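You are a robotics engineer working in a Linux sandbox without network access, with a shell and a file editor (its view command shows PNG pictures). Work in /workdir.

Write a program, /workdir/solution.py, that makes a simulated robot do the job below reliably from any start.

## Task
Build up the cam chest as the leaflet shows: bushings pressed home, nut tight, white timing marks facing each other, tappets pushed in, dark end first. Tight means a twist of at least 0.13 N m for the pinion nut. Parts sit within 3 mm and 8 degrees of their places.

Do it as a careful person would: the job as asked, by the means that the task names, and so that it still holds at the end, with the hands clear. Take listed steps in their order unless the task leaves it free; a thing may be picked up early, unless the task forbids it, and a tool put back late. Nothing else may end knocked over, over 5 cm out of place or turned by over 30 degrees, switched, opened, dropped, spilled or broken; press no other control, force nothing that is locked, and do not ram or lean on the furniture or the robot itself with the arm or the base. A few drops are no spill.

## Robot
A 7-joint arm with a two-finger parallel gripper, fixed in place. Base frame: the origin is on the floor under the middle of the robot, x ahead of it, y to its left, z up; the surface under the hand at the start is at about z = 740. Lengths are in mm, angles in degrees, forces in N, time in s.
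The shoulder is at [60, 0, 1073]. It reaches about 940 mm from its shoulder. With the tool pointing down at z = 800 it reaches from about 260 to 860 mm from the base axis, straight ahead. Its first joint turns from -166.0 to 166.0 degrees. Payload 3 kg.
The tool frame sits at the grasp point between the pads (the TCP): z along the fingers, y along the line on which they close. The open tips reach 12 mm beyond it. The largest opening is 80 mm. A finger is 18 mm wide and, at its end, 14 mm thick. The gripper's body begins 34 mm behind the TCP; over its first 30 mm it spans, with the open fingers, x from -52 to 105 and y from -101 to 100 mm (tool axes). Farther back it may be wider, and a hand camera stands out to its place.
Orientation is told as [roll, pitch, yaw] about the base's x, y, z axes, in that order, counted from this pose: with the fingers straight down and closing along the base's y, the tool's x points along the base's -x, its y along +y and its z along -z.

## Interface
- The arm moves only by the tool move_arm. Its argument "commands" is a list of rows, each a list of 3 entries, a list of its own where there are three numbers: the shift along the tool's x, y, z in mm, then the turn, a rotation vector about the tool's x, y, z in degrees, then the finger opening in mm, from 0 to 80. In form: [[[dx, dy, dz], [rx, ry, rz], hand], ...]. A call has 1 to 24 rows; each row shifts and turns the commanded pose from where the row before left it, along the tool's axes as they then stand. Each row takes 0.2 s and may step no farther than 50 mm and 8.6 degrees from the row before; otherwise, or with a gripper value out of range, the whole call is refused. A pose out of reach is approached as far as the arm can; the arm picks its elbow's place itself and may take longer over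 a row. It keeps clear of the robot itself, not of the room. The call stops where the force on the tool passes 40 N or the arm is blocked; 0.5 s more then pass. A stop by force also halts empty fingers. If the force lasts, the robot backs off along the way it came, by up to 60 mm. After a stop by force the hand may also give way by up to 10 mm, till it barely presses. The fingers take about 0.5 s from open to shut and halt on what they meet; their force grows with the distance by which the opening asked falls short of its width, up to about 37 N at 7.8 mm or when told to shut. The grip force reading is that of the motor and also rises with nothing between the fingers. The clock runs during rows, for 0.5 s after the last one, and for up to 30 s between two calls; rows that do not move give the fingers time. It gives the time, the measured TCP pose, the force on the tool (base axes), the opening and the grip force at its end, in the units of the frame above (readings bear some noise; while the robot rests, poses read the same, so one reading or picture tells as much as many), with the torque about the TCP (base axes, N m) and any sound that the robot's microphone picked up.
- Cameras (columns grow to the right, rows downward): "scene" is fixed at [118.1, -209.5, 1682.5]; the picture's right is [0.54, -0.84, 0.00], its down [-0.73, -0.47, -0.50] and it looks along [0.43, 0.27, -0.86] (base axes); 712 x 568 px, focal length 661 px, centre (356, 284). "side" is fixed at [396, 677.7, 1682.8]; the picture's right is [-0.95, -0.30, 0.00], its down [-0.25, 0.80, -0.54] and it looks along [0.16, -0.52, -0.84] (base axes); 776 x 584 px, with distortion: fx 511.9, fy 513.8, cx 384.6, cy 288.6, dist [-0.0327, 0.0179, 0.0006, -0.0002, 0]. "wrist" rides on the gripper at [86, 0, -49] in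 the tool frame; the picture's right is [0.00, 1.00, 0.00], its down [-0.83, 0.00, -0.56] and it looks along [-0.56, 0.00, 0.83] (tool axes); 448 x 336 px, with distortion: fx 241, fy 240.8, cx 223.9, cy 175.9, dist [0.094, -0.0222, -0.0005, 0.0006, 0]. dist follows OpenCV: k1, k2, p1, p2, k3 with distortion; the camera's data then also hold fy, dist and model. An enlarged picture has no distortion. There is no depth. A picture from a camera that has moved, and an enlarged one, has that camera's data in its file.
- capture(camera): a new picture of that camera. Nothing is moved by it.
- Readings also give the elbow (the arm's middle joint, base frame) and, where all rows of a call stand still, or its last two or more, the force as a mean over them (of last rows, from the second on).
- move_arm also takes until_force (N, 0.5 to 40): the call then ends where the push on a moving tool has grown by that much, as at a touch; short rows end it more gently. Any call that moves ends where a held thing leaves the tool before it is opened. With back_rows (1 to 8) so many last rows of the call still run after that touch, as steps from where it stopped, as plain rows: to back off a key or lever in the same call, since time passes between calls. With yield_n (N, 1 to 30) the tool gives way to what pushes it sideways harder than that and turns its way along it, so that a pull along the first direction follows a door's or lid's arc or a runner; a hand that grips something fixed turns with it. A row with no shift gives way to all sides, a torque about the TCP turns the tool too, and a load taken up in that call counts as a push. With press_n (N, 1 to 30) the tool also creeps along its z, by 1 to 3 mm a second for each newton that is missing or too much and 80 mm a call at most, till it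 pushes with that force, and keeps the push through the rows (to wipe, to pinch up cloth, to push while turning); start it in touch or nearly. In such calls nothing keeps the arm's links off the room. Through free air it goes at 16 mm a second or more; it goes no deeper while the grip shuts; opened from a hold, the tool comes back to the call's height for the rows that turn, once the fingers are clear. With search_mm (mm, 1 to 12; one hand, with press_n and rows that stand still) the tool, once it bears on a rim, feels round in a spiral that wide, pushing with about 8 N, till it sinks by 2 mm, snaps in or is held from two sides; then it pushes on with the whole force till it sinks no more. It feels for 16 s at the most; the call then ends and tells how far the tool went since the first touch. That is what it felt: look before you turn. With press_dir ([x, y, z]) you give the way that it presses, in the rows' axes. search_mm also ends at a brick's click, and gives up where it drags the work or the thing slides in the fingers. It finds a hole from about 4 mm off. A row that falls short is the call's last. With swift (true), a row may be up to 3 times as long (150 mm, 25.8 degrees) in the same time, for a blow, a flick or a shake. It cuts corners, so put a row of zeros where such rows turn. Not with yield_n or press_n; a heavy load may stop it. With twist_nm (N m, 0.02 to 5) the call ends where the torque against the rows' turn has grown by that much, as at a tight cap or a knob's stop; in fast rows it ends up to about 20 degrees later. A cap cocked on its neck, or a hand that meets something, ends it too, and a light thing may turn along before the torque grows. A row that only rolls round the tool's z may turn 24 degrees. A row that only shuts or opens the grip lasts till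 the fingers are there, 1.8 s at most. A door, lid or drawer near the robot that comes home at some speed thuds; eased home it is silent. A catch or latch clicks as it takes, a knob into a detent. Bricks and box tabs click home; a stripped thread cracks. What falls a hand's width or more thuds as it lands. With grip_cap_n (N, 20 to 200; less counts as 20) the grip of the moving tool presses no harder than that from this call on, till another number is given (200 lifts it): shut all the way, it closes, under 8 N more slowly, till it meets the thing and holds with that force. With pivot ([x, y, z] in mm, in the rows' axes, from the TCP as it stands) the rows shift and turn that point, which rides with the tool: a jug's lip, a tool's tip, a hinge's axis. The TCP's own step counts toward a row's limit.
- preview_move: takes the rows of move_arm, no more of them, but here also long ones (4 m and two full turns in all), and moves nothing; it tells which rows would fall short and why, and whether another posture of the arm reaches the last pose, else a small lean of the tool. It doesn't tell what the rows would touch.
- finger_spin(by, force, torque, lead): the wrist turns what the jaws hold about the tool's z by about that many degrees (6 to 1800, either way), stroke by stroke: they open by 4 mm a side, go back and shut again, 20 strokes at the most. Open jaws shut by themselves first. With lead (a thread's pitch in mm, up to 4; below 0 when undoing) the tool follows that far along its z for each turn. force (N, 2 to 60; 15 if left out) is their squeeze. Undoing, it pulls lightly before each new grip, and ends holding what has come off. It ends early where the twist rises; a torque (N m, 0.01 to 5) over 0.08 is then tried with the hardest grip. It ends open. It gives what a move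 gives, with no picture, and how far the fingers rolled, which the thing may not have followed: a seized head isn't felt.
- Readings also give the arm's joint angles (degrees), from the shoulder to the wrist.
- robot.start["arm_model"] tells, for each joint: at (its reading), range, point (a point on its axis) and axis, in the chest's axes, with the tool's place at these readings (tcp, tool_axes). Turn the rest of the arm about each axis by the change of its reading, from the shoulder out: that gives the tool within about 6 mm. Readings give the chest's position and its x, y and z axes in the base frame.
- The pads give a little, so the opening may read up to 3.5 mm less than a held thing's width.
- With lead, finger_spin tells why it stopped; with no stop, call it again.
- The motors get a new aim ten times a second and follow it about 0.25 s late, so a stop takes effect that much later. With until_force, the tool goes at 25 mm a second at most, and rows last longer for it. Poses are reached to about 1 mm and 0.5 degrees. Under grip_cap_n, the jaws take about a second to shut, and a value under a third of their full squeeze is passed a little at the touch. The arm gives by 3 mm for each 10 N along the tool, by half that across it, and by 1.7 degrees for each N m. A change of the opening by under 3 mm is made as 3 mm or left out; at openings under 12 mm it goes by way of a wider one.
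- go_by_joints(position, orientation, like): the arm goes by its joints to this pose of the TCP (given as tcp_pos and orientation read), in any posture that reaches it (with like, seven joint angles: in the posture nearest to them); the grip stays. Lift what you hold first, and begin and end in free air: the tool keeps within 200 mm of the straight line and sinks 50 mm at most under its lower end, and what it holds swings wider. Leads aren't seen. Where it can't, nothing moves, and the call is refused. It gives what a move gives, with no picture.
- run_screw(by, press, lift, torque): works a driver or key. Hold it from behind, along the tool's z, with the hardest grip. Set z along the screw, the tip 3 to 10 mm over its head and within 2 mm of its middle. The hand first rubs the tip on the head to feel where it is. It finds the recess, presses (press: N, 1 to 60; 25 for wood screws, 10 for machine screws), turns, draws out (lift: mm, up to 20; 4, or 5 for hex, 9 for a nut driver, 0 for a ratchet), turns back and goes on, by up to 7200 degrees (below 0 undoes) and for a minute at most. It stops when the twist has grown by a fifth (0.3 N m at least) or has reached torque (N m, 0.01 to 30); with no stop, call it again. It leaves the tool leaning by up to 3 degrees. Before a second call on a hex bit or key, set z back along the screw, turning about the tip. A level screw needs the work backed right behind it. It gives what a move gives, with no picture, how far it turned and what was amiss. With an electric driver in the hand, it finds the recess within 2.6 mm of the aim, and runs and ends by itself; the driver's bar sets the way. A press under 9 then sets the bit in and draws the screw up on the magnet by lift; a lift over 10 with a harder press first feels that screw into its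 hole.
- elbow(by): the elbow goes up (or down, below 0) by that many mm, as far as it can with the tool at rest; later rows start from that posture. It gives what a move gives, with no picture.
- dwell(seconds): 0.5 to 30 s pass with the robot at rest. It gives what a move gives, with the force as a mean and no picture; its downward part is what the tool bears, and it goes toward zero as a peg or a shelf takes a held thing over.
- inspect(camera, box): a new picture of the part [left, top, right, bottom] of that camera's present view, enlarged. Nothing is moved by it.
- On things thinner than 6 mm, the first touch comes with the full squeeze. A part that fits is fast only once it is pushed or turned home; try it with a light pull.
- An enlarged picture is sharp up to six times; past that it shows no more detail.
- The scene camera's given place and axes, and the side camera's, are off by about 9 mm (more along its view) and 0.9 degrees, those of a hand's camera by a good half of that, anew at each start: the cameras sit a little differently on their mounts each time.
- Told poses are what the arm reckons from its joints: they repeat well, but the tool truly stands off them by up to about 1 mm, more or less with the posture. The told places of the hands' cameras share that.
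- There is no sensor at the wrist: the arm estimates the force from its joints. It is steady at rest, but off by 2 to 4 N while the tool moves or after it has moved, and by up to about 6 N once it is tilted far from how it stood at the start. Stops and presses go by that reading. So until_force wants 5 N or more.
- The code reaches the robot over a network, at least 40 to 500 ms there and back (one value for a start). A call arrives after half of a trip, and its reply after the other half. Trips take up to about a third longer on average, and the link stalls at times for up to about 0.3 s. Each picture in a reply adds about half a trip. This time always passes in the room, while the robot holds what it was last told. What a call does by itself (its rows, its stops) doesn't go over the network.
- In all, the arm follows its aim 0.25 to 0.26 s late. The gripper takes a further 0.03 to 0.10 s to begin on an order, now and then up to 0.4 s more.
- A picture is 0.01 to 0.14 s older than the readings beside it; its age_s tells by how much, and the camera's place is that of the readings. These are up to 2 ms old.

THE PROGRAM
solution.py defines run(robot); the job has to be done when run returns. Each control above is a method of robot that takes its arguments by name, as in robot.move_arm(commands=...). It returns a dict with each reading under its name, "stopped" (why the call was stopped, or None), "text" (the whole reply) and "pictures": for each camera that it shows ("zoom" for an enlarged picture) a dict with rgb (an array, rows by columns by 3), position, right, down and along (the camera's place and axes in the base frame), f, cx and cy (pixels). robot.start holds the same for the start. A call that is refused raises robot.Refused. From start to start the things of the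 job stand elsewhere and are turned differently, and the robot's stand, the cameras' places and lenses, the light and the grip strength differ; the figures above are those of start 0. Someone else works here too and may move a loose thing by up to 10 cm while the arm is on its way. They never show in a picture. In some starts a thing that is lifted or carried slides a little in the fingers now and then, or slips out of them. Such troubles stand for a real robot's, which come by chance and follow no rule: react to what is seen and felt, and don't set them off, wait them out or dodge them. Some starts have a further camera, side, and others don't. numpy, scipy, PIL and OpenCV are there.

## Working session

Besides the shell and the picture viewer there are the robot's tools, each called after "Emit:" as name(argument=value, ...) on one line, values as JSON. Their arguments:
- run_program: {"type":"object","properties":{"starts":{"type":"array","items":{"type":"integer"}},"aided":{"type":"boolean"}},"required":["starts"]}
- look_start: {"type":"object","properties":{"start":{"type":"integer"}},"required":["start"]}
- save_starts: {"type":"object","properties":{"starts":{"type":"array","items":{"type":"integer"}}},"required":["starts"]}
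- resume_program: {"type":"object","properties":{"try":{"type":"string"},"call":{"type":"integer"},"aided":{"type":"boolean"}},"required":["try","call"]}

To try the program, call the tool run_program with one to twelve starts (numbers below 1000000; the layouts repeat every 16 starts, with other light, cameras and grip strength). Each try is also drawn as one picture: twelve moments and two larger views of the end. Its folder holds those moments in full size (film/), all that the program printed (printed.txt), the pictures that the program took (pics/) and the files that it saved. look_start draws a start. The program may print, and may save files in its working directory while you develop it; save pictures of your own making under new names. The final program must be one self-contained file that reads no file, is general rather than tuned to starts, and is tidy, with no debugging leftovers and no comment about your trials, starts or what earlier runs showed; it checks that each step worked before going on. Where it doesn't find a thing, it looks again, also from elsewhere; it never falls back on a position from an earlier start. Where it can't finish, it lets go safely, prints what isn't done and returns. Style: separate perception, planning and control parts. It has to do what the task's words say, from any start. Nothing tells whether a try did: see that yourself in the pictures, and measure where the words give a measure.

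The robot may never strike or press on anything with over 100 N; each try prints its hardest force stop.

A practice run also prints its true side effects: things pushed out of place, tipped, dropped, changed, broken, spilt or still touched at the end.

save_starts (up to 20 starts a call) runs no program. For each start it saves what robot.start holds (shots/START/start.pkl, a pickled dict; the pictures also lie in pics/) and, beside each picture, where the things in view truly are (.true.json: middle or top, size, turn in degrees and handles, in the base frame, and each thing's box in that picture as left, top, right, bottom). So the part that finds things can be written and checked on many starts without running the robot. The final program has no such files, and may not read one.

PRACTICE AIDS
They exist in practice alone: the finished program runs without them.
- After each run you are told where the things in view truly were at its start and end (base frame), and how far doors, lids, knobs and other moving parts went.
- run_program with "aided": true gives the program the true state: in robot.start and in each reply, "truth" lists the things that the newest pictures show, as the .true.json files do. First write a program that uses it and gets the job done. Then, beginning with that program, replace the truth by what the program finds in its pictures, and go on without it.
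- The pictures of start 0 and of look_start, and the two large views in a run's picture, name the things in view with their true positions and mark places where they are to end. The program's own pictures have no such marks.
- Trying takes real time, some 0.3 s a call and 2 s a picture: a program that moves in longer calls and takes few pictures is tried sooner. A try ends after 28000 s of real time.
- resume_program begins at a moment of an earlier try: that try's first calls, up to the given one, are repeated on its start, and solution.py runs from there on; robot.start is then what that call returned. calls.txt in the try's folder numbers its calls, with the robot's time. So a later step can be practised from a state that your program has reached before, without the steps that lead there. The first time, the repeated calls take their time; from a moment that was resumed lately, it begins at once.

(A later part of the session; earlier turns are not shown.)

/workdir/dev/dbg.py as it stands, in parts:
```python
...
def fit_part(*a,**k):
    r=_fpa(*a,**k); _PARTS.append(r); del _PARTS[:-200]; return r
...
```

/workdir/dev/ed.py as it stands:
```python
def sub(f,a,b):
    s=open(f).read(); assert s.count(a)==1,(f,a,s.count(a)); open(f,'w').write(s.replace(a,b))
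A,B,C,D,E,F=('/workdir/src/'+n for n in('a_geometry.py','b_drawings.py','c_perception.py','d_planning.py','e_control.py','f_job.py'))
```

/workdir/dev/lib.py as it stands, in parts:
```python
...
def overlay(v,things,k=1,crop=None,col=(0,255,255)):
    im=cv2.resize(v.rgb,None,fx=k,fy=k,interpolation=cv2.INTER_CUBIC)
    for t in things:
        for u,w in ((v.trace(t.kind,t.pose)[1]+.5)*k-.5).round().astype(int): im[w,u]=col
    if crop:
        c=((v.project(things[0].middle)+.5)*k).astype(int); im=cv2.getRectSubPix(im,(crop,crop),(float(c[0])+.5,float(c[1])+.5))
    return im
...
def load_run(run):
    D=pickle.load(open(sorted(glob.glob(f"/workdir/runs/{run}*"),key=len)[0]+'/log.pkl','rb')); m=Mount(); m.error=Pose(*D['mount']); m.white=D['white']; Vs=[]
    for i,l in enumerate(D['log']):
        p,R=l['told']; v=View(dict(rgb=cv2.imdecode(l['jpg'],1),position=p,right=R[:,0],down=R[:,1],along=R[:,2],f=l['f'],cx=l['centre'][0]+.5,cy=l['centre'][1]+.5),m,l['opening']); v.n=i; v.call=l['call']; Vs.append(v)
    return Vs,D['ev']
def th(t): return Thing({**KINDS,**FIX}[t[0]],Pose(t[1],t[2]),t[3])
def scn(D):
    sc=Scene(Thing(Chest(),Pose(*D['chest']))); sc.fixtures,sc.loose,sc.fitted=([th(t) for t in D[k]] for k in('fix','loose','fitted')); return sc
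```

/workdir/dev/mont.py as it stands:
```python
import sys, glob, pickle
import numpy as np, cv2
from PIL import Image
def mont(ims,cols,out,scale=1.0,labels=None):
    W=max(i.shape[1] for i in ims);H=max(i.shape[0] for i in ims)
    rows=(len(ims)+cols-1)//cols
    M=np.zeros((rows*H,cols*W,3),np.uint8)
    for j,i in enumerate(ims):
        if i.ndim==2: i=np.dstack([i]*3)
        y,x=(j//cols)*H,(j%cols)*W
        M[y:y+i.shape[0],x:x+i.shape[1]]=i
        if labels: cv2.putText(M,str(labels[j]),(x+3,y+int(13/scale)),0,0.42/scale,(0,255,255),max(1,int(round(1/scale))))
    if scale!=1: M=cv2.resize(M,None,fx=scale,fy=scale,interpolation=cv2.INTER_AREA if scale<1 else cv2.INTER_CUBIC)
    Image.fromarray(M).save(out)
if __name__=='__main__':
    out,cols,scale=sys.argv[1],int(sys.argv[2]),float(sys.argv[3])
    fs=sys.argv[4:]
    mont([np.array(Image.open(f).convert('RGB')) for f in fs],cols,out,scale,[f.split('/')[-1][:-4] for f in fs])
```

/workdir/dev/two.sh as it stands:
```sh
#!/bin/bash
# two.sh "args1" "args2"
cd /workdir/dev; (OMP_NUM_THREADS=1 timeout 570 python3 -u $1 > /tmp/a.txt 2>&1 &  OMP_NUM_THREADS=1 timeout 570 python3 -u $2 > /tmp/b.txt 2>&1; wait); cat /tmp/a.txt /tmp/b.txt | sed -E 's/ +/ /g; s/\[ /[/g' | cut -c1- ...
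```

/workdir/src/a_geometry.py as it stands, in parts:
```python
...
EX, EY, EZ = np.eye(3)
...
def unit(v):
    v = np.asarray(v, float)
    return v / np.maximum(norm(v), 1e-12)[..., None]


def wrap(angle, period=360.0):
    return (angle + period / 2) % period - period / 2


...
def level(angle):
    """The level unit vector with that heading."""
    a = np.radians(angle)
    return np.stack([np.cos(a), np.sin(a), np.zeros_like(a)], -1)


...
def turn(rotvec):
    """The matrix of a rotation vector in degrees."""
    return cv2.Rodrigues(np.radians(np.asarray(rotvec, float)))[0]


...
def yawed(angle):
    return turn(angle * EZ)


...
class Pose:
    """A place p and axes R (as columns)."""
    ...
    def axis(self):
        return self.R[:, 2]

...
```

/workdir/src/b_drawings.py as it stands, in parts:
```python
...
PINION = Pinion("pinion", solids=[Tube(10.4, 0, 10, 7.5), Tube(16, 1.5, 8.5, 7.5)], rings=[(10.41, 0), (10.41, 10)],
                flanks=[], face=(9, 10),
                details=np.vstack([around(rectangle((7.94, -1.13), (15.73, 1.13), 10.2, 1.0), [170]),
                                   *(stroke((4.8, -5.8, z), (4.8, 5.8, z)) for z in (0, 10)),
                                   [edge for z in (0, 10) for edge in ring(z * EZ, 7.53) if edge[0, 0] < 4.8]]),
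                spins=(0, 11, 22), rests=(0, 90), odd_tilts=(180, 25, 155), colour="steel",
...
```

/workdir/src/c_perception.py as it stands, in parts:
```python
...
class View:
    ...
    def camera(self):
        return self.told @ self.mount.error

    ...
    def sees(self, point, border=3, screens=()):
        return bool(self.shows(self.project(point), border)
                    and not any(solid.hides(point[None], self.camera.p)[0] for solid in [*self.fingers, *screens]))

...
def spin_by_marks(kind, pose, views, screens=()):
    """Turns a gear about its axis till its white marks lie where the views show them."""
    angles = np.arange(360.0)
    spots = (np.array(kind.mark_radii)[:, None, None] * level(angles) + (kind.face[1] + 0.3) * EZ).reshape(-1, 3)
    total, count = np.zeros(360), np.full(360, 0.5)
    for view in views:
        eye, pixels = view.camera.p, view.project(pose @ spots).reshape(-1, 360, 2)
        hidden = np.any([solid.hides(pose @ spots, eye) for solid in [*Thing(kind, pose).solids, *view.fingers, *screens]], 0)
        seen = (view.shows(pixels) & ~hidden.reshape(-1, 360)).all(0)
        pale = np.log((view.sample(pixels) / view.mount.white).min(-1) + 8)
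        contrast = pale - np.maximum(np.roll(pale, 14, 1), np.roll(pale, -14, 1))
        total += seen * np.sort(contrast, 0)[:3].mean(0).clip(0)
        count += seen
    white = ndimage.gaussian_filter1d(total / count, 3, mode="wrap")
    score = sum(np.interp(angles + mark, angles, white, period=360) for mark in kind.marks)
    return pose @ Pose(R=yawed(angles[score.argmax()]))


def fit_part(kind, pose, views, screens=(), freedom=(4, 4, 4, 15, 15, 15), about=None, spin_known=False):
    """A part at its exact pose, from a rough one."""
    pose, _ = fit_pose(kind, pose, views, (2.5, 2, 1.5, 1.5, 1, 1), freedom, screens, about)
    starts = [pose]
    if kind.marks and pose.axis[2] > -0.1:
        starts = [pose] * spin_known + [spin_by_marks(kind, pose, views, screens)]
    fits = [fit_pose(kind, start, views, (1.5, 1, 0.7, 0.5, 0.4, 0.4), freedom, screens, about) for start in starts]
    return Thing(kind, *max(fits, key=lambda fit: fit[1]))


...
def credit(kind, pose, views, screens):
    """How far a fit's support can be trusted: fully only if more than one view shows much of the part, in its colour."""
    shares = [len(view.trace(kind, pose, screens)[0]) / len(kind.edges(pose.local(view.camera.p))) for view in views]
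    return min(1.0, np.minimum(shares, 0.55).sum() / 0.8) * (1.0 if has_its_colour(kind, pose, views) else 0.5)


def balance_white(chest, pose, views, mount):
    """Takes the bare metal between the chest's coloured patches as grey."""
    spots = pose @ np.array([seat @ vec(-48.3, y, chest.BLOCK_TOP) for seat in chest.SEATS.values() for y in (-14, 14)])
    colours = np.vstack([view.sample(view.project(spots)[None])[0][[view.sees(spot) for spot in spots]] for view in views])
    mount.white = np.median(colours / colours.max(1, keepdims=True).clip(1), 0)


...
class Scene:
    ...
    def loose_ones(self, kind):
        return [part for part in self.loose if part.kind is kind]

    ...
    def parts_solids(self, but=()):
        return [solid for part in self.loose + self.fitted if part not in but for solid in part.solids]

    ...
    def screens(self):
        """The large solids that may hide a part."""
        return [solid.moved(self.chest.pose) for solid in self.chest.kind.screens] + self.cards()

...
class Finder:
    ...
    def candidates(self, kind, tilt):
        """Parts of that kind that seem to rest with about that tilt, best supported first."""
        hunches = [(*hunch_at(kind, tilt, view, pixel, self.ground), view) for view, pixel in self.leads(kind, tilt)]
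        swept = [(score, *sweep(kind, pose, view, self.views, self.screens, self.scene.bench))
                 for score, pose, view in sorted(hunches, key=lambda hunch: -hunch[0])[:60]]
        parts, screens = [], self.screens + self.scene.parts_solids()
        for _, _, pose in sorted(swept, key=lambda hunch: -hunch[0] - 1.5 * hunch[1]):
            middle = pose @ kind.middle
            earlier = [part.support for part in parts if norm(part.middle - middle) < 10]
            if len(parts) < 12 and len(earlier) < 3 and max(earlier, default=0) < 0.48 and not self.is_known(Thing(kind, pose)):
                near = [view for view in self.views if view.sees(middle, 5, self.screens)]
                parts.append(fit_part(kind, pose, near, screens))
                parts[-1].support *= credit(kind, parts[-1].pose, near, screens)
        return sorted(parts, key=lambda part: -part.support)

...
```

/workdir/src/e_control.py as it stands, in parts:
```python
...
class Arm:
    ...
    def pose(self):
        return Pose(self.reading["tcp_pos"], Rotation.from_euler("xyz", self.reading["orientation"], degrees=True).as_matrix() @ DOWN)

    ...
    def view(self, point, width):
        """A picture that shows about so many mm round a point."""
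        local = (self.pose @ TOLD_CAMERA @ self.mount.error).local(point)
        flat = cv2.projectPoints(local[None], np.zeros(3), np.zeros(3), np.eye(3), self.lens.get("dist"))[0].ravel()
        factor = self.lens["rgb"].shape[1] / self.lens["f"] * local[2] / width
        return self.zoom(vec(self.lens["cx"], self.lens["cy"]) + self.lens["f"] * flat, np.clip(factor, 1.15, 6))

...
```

View /tmp/v.png

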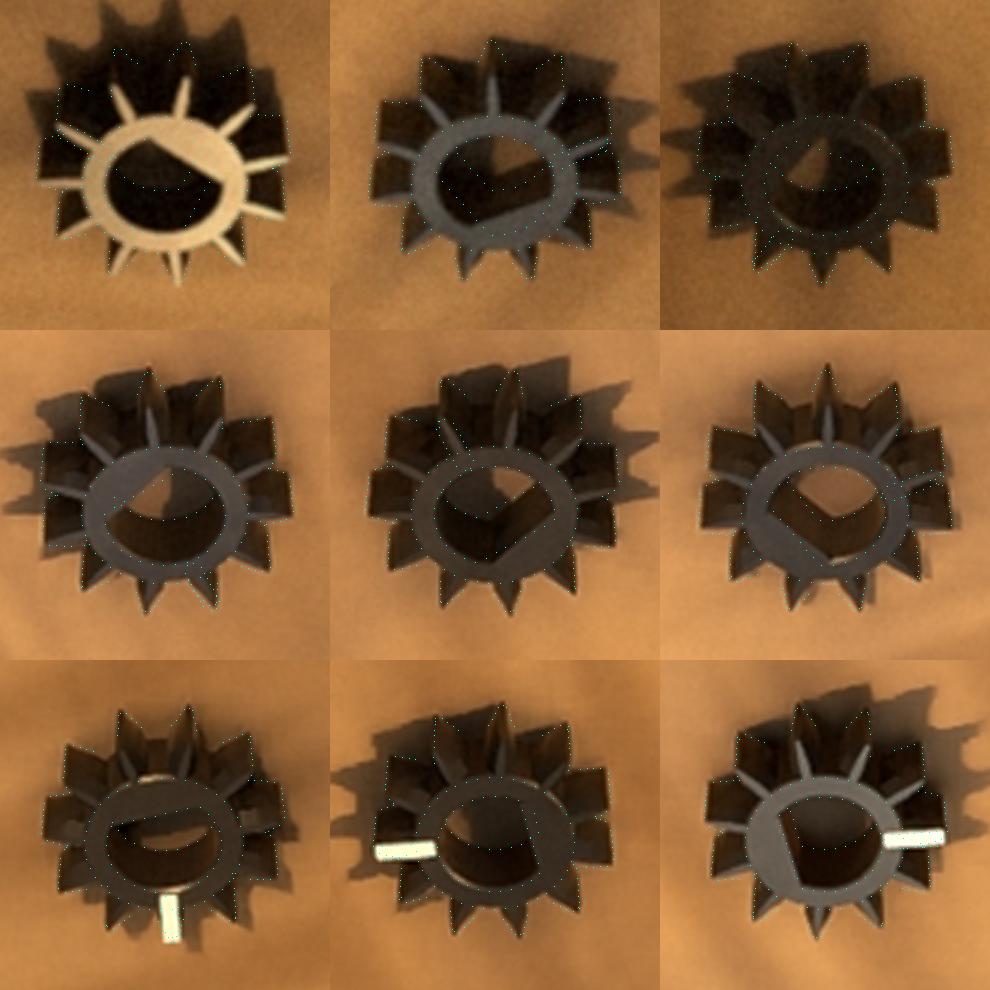

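```bash
cd /workdir/dev; cat > e.py <<'EOF'
from ed import *
sub(C,'''    """Turns a gear about its axis till its white marks lie where the views show them."""''','''    """Turns a gear about its axis till its white marks lie where the views show them. Also gives how plain they are."""''')
sub(C,'''    return pose @ Pose(R=yawed(angles[score.argmax()]))
''','''    spin = angles[score.argmax()]
    return pose @ Pose(R=yawed(spin)), score.max() - score[np.abs(wrap(angles - spin)) > 20].max()


def marked_side(kind, pose, views, screens):
    """A gear whose two sides differ only by a mark, turned over if the side that should bear it is seen bare."""
    def evidence(way):
        facing = np.mean([np.clip(2 * unit(view.camera.p - way.p) @ way.axis, 0, 1) for view in views] or 0)
        return spin_by_marks(kind, way, views, screens)[1] - 0.15 * facing

    return max(pose, pose @ Pose(kind.length * EZ, turn(180 * level(kind.marks[0]))), key=evidence)
''')
sub(C,'[spin_by_marks(kind, pose, views, screens)]','[spin_by_marks(kind, pose, views, screens)[0]]')
EOF
python3 e.py; cat > a.py <<'E'
from lib import *
for run in sorted(glob.glob('/workdir/runs/'+sys.argv[1])):
    Vs,E=load_run(os.path.basename(run)); o=[]
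    for e,nx in zip(E,E[1:]):
        if e['ev']=='stock':
            sc=scn(e['scene']); ps=scn(nx['scene']).loose_ones(PINION)
            if ps and not sc.loose_ones(PINION):
                p=ps[0]; scr=sc.screens(); V=[Vs[j] for j in e['views'] if Vs[j].sees(p.middle,5,scr)]; scr+=sc.parts_solids()
                o.append('%s%s%.2f'%('S' if len(e['views'])>20 else '','t90:' if p.pose.axis[2]<.5 else '',spin_by_marks(PINION,p.pose,V,scr)[1])+('/%.2f'%spin_by_marks(PINION,p.pose@Pose(10*EZ,turn(180*level(170))),V,scr)[1] if p.pose.axis[2]<.5 else ''))
    print(run[-11:],*o,flush=True)
E
./two.sh "a.py 01[345]*" "a.py 016*"
```

```text
/013_start0 S0.37
013_start11 S0.93 0.84
013_start15 S0.58
/013_start2 S0.63 1.05
/013_start5 S0.46 0.80 t90:0.00/0.01
/013_start9 S0.76
014_start10 S0.58
014_start13 S0.26
014_start14 S0.41 0.88
/014_start4 S0.44 0.73
/014_start7 S0.54
/014_start8 S0.40
015_start32 S0.40 0.55
015_start33 S0.74 0.91 0.74
015_start35 S0.55
015_start38 S0.34
015_start43 S0.82 0.72 0.89
015_start44 S0.33 0.06
015_start45 S0.49
015_start46 S0.36 0.93 1.03
016_start48 S0.43
016_start49 S0.64 0.03 0.03 0.03 0.02 0.09 0.06 0.02 0.00 0.04 0.06 0.01 0.08
016_start50 S0.55 t90:0.04/0.01 t90:0.08/0.05 0.03 0.03 0.01 0.01 0.01 0.07 0.01 0.01 0.02
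016_start52 S0.66
016_start53 S0.56 0.03 0.01 0.02 0.03 0.01 0.01 0.00 0.01 0.02 0.02 0.01
016_start55 S0.43
016_start56 S0.64 0.92
016_start57 S0.72 0.71
016_start58 S0.53 0.75
016_start63 S0.65 0.73
```

```bash
cd /workdir/dev; cat > e.py <<'EOF'
from ed import *
sub(C,'''                near = [view for view in self.views if view.sees(middle, 5, self.screens)]
                parts.append(fit_part(kind, pose, near, screens))
                parts[-1].support *= credit(kind, parts[-1].pose, near, screens)
''','''                parts.append(make_out(kind, pose, [view for view in self.views if view.sees(middle, 5, self.screens)], screens))
''')
sub(C,'''def balance_white(''','''def make_out(kind, pose, views, screens):
    """A part that is thought to be at about that pose, with as much support as can be trusted."""
    part = fit_part(kind, pose, views, screens)
    if kind is PINION:
        part = fit_part(kind, marked_side(kind, part.pose, views, screens), views, screens)
    return replace(part, support=part.support * credit(kind, part.pose, views, screens))


def balance_white(''')
EOF
python3 e.py; cd ..; awk '/STEP red cam/,/STEP yellow cam/' runs/016_start55/out.txt | grep -v "#" | grep -v "stock.*| doubt *$" | sed -E 's/ +/ /g' | cut -c1-170 | grep -v "refit [^r]" | head -50
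```

```text
STEP red cam gear cpu 147
 plan red (-101,42,36 t0 0.61) 1s lee6 ('red cam gear', 'picktilt 0', 'lean 0', 'bite 9.5', 'final')
 refit red cam gear [140] d [-0.15 -0.25 -0.08] [ 0. 0. -0.] sup 0.75
 refit red cam gear [141] d [-0.16 -0.08 -0.08] [-0. 0. 0.1] sup 0.63
 refit red cam gear [140, 141] d [-0.11 -0.19 -0.08] [ 0. 0. -0.] sup 0.66
DROP red cam gear [-87. 46. 132.]
red cam gear: dropped
 stock [145] 12 r0 23s | doubt red (-185,-108,31 t136 0.34) red (-185,-108,31 t136 0.34) red (-185,-102,35 t133 0.20)
 plan red (-185,-109,30 t136 0.43) 14s lee6 ('red cam gear', 'picktilt 46', 'lean -90', 'bite 0.5 h63 skew0 as0', ('stage', array([-158., 268., 57.]), 136.04281915846462)
 refit red cam gear [160] d [ 1.07 -0.24 -0.01] [0. 0.1 0.3] sup 0.42
 refit red cam gear [161] d [1.49 0.98 0.01] [-0. 0. 0.2] sup 0.43
 refit red cam gear [160, 161] d [ 1.45 0.21 -0.17] [0.4 0.3 0.3] sup 0.30
 inhand red cam gear 162 at [-0.4 -0.1 13. ] d [-0.9 -0.1 0.7] [ 0.6 -0. -0.6] sup 0.40 | free [-0.8 -0.1 -0.4] [ 0.6 -0.8 -0.6] 0.41 98
 inhand red cam gear 163 at [ 0. -0.1 12.4] d [ 0.5 -0.1 -0.6] [-0. 0.4 -0. ] sup 0.52 | free [ 0.2 -0. -1.3] [-0. -0.8 0. ] 0.52 14
 stock [164] 3 r0 8s | doubt red (-161,335,30 t135 0.38) red (-161,335,30 t135 0.38) red (-163,336,30 t134 0.22)
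 stock [167] 3 r0 9s | doubt red (-161,335,30 t135 0.37) red (-161,335,30 t135 0.37) red (-161,335,30 t135 0.37)
 stock [164] 3 r80 33s | doubt red (-161,335,30 t135 0.38) red (-161,335,30 t135 0.38) red (-161,335,30 t135 0.38)
 stock [170] 12 r0 40s | doubt red (-161,335,30 t136 0.36) red (-161,335,30 t136 0.36) red (-500,279,27 t84 0.27) red (-511,287,27 t141 0.23)
 stock [182] 3 r0 9s | doubt red (-584,275,30 t151 0.25) red (-487,268,77 t132 0.25)
 stock [194] 3 r80 23s | doubt red (16,19,126 t133 0.25) red (-13,23,99 t82 0.22)
 stock [170] 12 r160 132s | doubt red (-161,335,30 t136 0.36) red (-161,335,30 t136 0.36) red (-161,335,30 t136 0.36) red (-511,287,27 t141 0.23)
 plan None 0s lee3 None
 stock [271] 3 r80 23s | doubt red (-14,14,101 t132 0.22)
 plan red (-162,333,31 t136 0.45) 1s lee6 ('red cam gear', 'picktilt 46', 'lean -90', 'bite 7.0', ('stage', array([-110., -341., 7.]), 60))
 refit red cam gear [289] d [ 0.95 1.97 -0.04] [-0.4 0.3 1.6] sup 0.46
 refit red cam gear [290] d [ 0.34 2.66 -0.19] [-0. -0.1 0.9] sup 0.29
red cam gear: the red cam gear isn't where it was
 plan red (-161,335,30 t135 0.42) 1s lee6 ('red cam gear', 'picktilt 40', 'lean -95', 'bite 5.0', ('stage', array([-110., -341., 7.]), 60))
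 refit red cam gear [294] d [0.23 0.44 0.04] [ 0.1 -0.2 0.1] sup 0.47
 refit red cam gear [295] d [0.54 0.37 0.02] [ 0. -0.2 0.8] sup 0.07
red cam gear: the red cam gear isn't where it was
 plan red (-164,337,30 t135 0.46) 9s lee6 ('red cam gear', 'picktilt 30', 'lean 105', 'bite 9.0 h45 skew0 as0', ('stage', array([-186., 317., 7.]), 60))
 refit red cam gear [299] d [-0.17 0.79 0.06] [ 0.6 -0.5 0.8] sup 0.30
red cam gear: the red cam gear isn't where it was
 plan red (-164,337,30 t135 0.42) 9s lee6 ('red cam gear', 'picktilt 41', 'lean -95', 'bite 9.0 h45 skew0 as0', ('stage', array([-126., -337., 7.]), 60))
 refit red cam gear [303] d [ 0.11 1.27 -0.07] [ 0. -0. 0.1] sup 0.40
 refit red cam gear [304] d [-0.3 1.12 -0.08] [-0. 0. 0.1] sup 0.46
 refit red cam gear [303, 304] d [-0.22 1.08 -0.07] [-0. 0. -0.1] sup 0.44
 inhand red cam gear 305 at [0.2 0. 2.9] d [0. 0. 0.] [0. 0. 0.] sup 0.30 | free [ 0.7 -0.1 1.5] [ 0.8 0.6 -1.1] 0.33 98
 inhand red cam gear 306 at [0.2 0. 2.9] d [0. 0. 0.] [0. 0. 0.] sup 0.33 | free [-0.3 -0.1 1.1] [-0.7 -0.8 -0.9] 0.33 98
 plan red (-111,-310,24 t59 0.57) 0s lee6 ('red cam gear', 'picktilt 59', 'lean 0', 'bite 9.5', 'final')
 refit red cam gear [310] d [ 0.96 -1.19 -0.08] [-0. 0.5 0.5] sup 0.64
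 refit red cam gear [311] d [ 1.04 -0.64 -0.18] [-0.3 0.3 0.4] sup 0.59
 refit red cam gear [310, 311] d [ 0.88 -1.04 -0.22] [-0.3 0.3 0.4] sup 0.59
 inhand red cam gear 312 at [ 0.1 -0.1 2.6] d [-0.7 -0.1 0.4] [ 0.3 -0.6 -0.2] sup 0.49 | free [-0.7 -0.1 0.4] [ 0.3 -0.6 -0.2] 0.48 14
 inhand red cam gear 313 at [ 0. -0.2 2.6] d [-0.1 -0.1 -0. ] [ 0. 0.1 -0. ] sup 0.50 | free [-0.4 -0.1 0.2] [-0. 0.2 -0. ] 0.52 14
 inhand red cam gear 314 at [-0. -0.3 2.6] d [-0. -0.1 -0.1] [ 0. -1.1 0. ] sup 0.54 | free [-0.1 -0.1 0. ] [ 0. -1.1 0. ] 0.54 14
 HOME True red cam gear [315] [ 0.02 -0.1 -0.35] [ 0.2 0.1 -4.9] 0.69
STEP green cam gear cpu 778
 plan gree(36,170,40 t0 0.62) 1s lee6 ('green cam gear', 'picktilt 0', 'lean 0', 'bite 9.5', 'final')
```

```bash
cd /workdir/dev; cat > a.py <<'E'
from lib import *
Vs,E=load_run('016_start55'); p=th([e for e in E if e['ev']=='refit' and e['views']==[294]][0]['part'])
ims=[overlay(Vs[i],[p],2.2,500) for i in (291,292,293)]+[overlay(Vs[295],[p],1.5,500)]
mont(ims,2,'/tmp/v.png',1)
E
OMP_NUM_THREADS=1 timeout 500 python3 a.py
```

```text
(no output)
```

View /tmp/v.png

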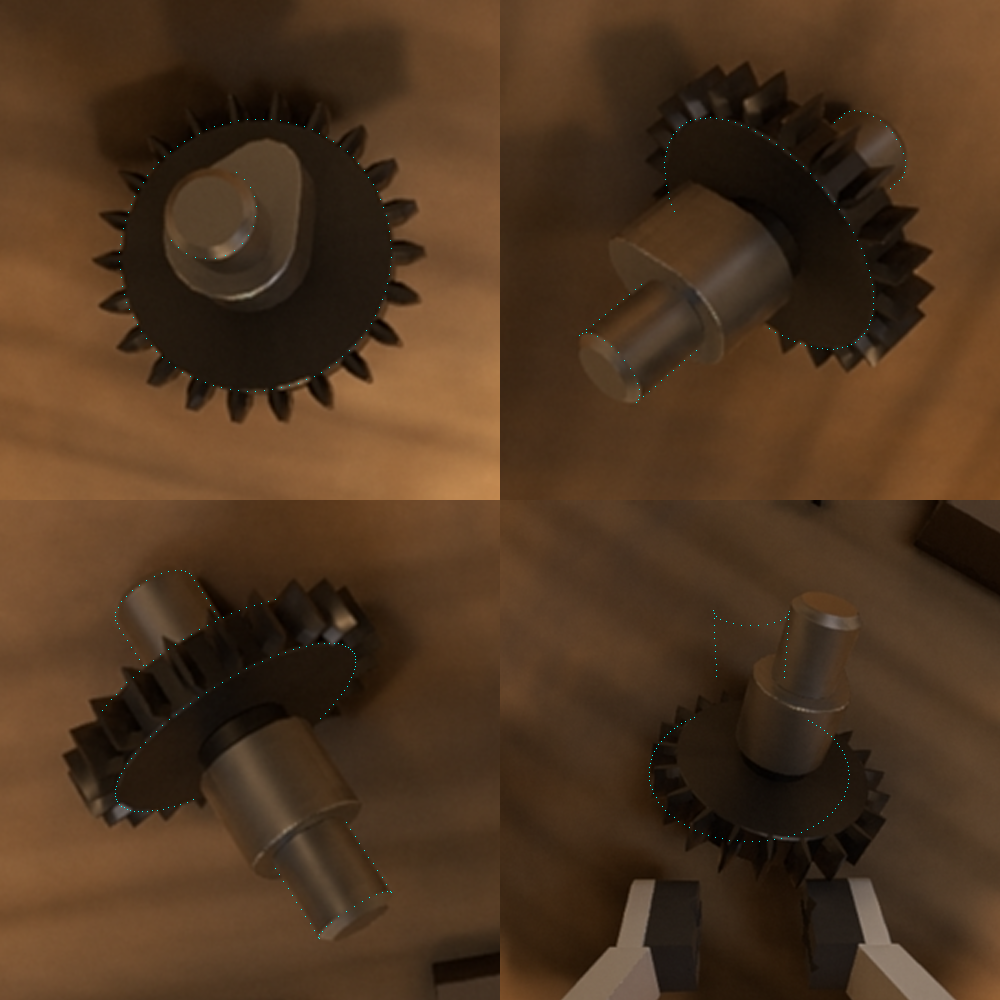

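```bash
cd /workdir; wc -l src/*; ls; ls dev
```

```text
   175 src/a_geometry.py
   342 src/b_drawings.py
   617 src/c_perception.py
   507 src/d_planning.py
   486 src/e_control.py
    69 src/f_job.py
  2196 total
build.sh
dev
pics
runs
shots
solution.py
src
start0
a.py
ba.pkl
bak
base0.py
cal.pkl
cases.pkl
ctl0.py
dbg.py
dr.sh
drop.py
e.py
ed.py
go_on.py
lg.sh
lib.py
lint.py
m1.py
m10.py
m2.py
m3.py
m4.py
m5.py
m6.py
m7.py
m8.py
m9.py
meas.py
mont.py
par5.pkl
scene0.pkl
scene1.pkl
scene10.pkl
scene11.pkl
scene12.pkl
scene13.pkl
scene14.pkl
scene15.pkl
scene2.pkl
scene3.pkl
scene4.pkl
scene5.pkl
scene6.pkl
scene7.pkl
scene8.pkl
scene9.pkl
show.py
sum.sh
t1.py
t10.py
t11.py
t12.py
t13.py
t14.py
t15.py
t16.py
t17.py
t18.py
t19.py
t2.py
t20.py
t21.py
t22.py
t23.py
t24.py
t25.py
t26.py
t27.py
t28.py
t29.py
t3.py
t30.py
t31.py
t32.py
t33.py
t34.py
t35.py
t36.py
t37.py
t38.py
t39.py
t4.py
t40.py
t41.py
t42.py
t5.py
t6.py
t7.py
t8.py
t9.py
two.sh
v1.py
v2.py
v3.py
v4.py
v5.py
v6.py
v7.py
why.py
x0.py
x_1.py
x_shim.py
x_survey.py
```

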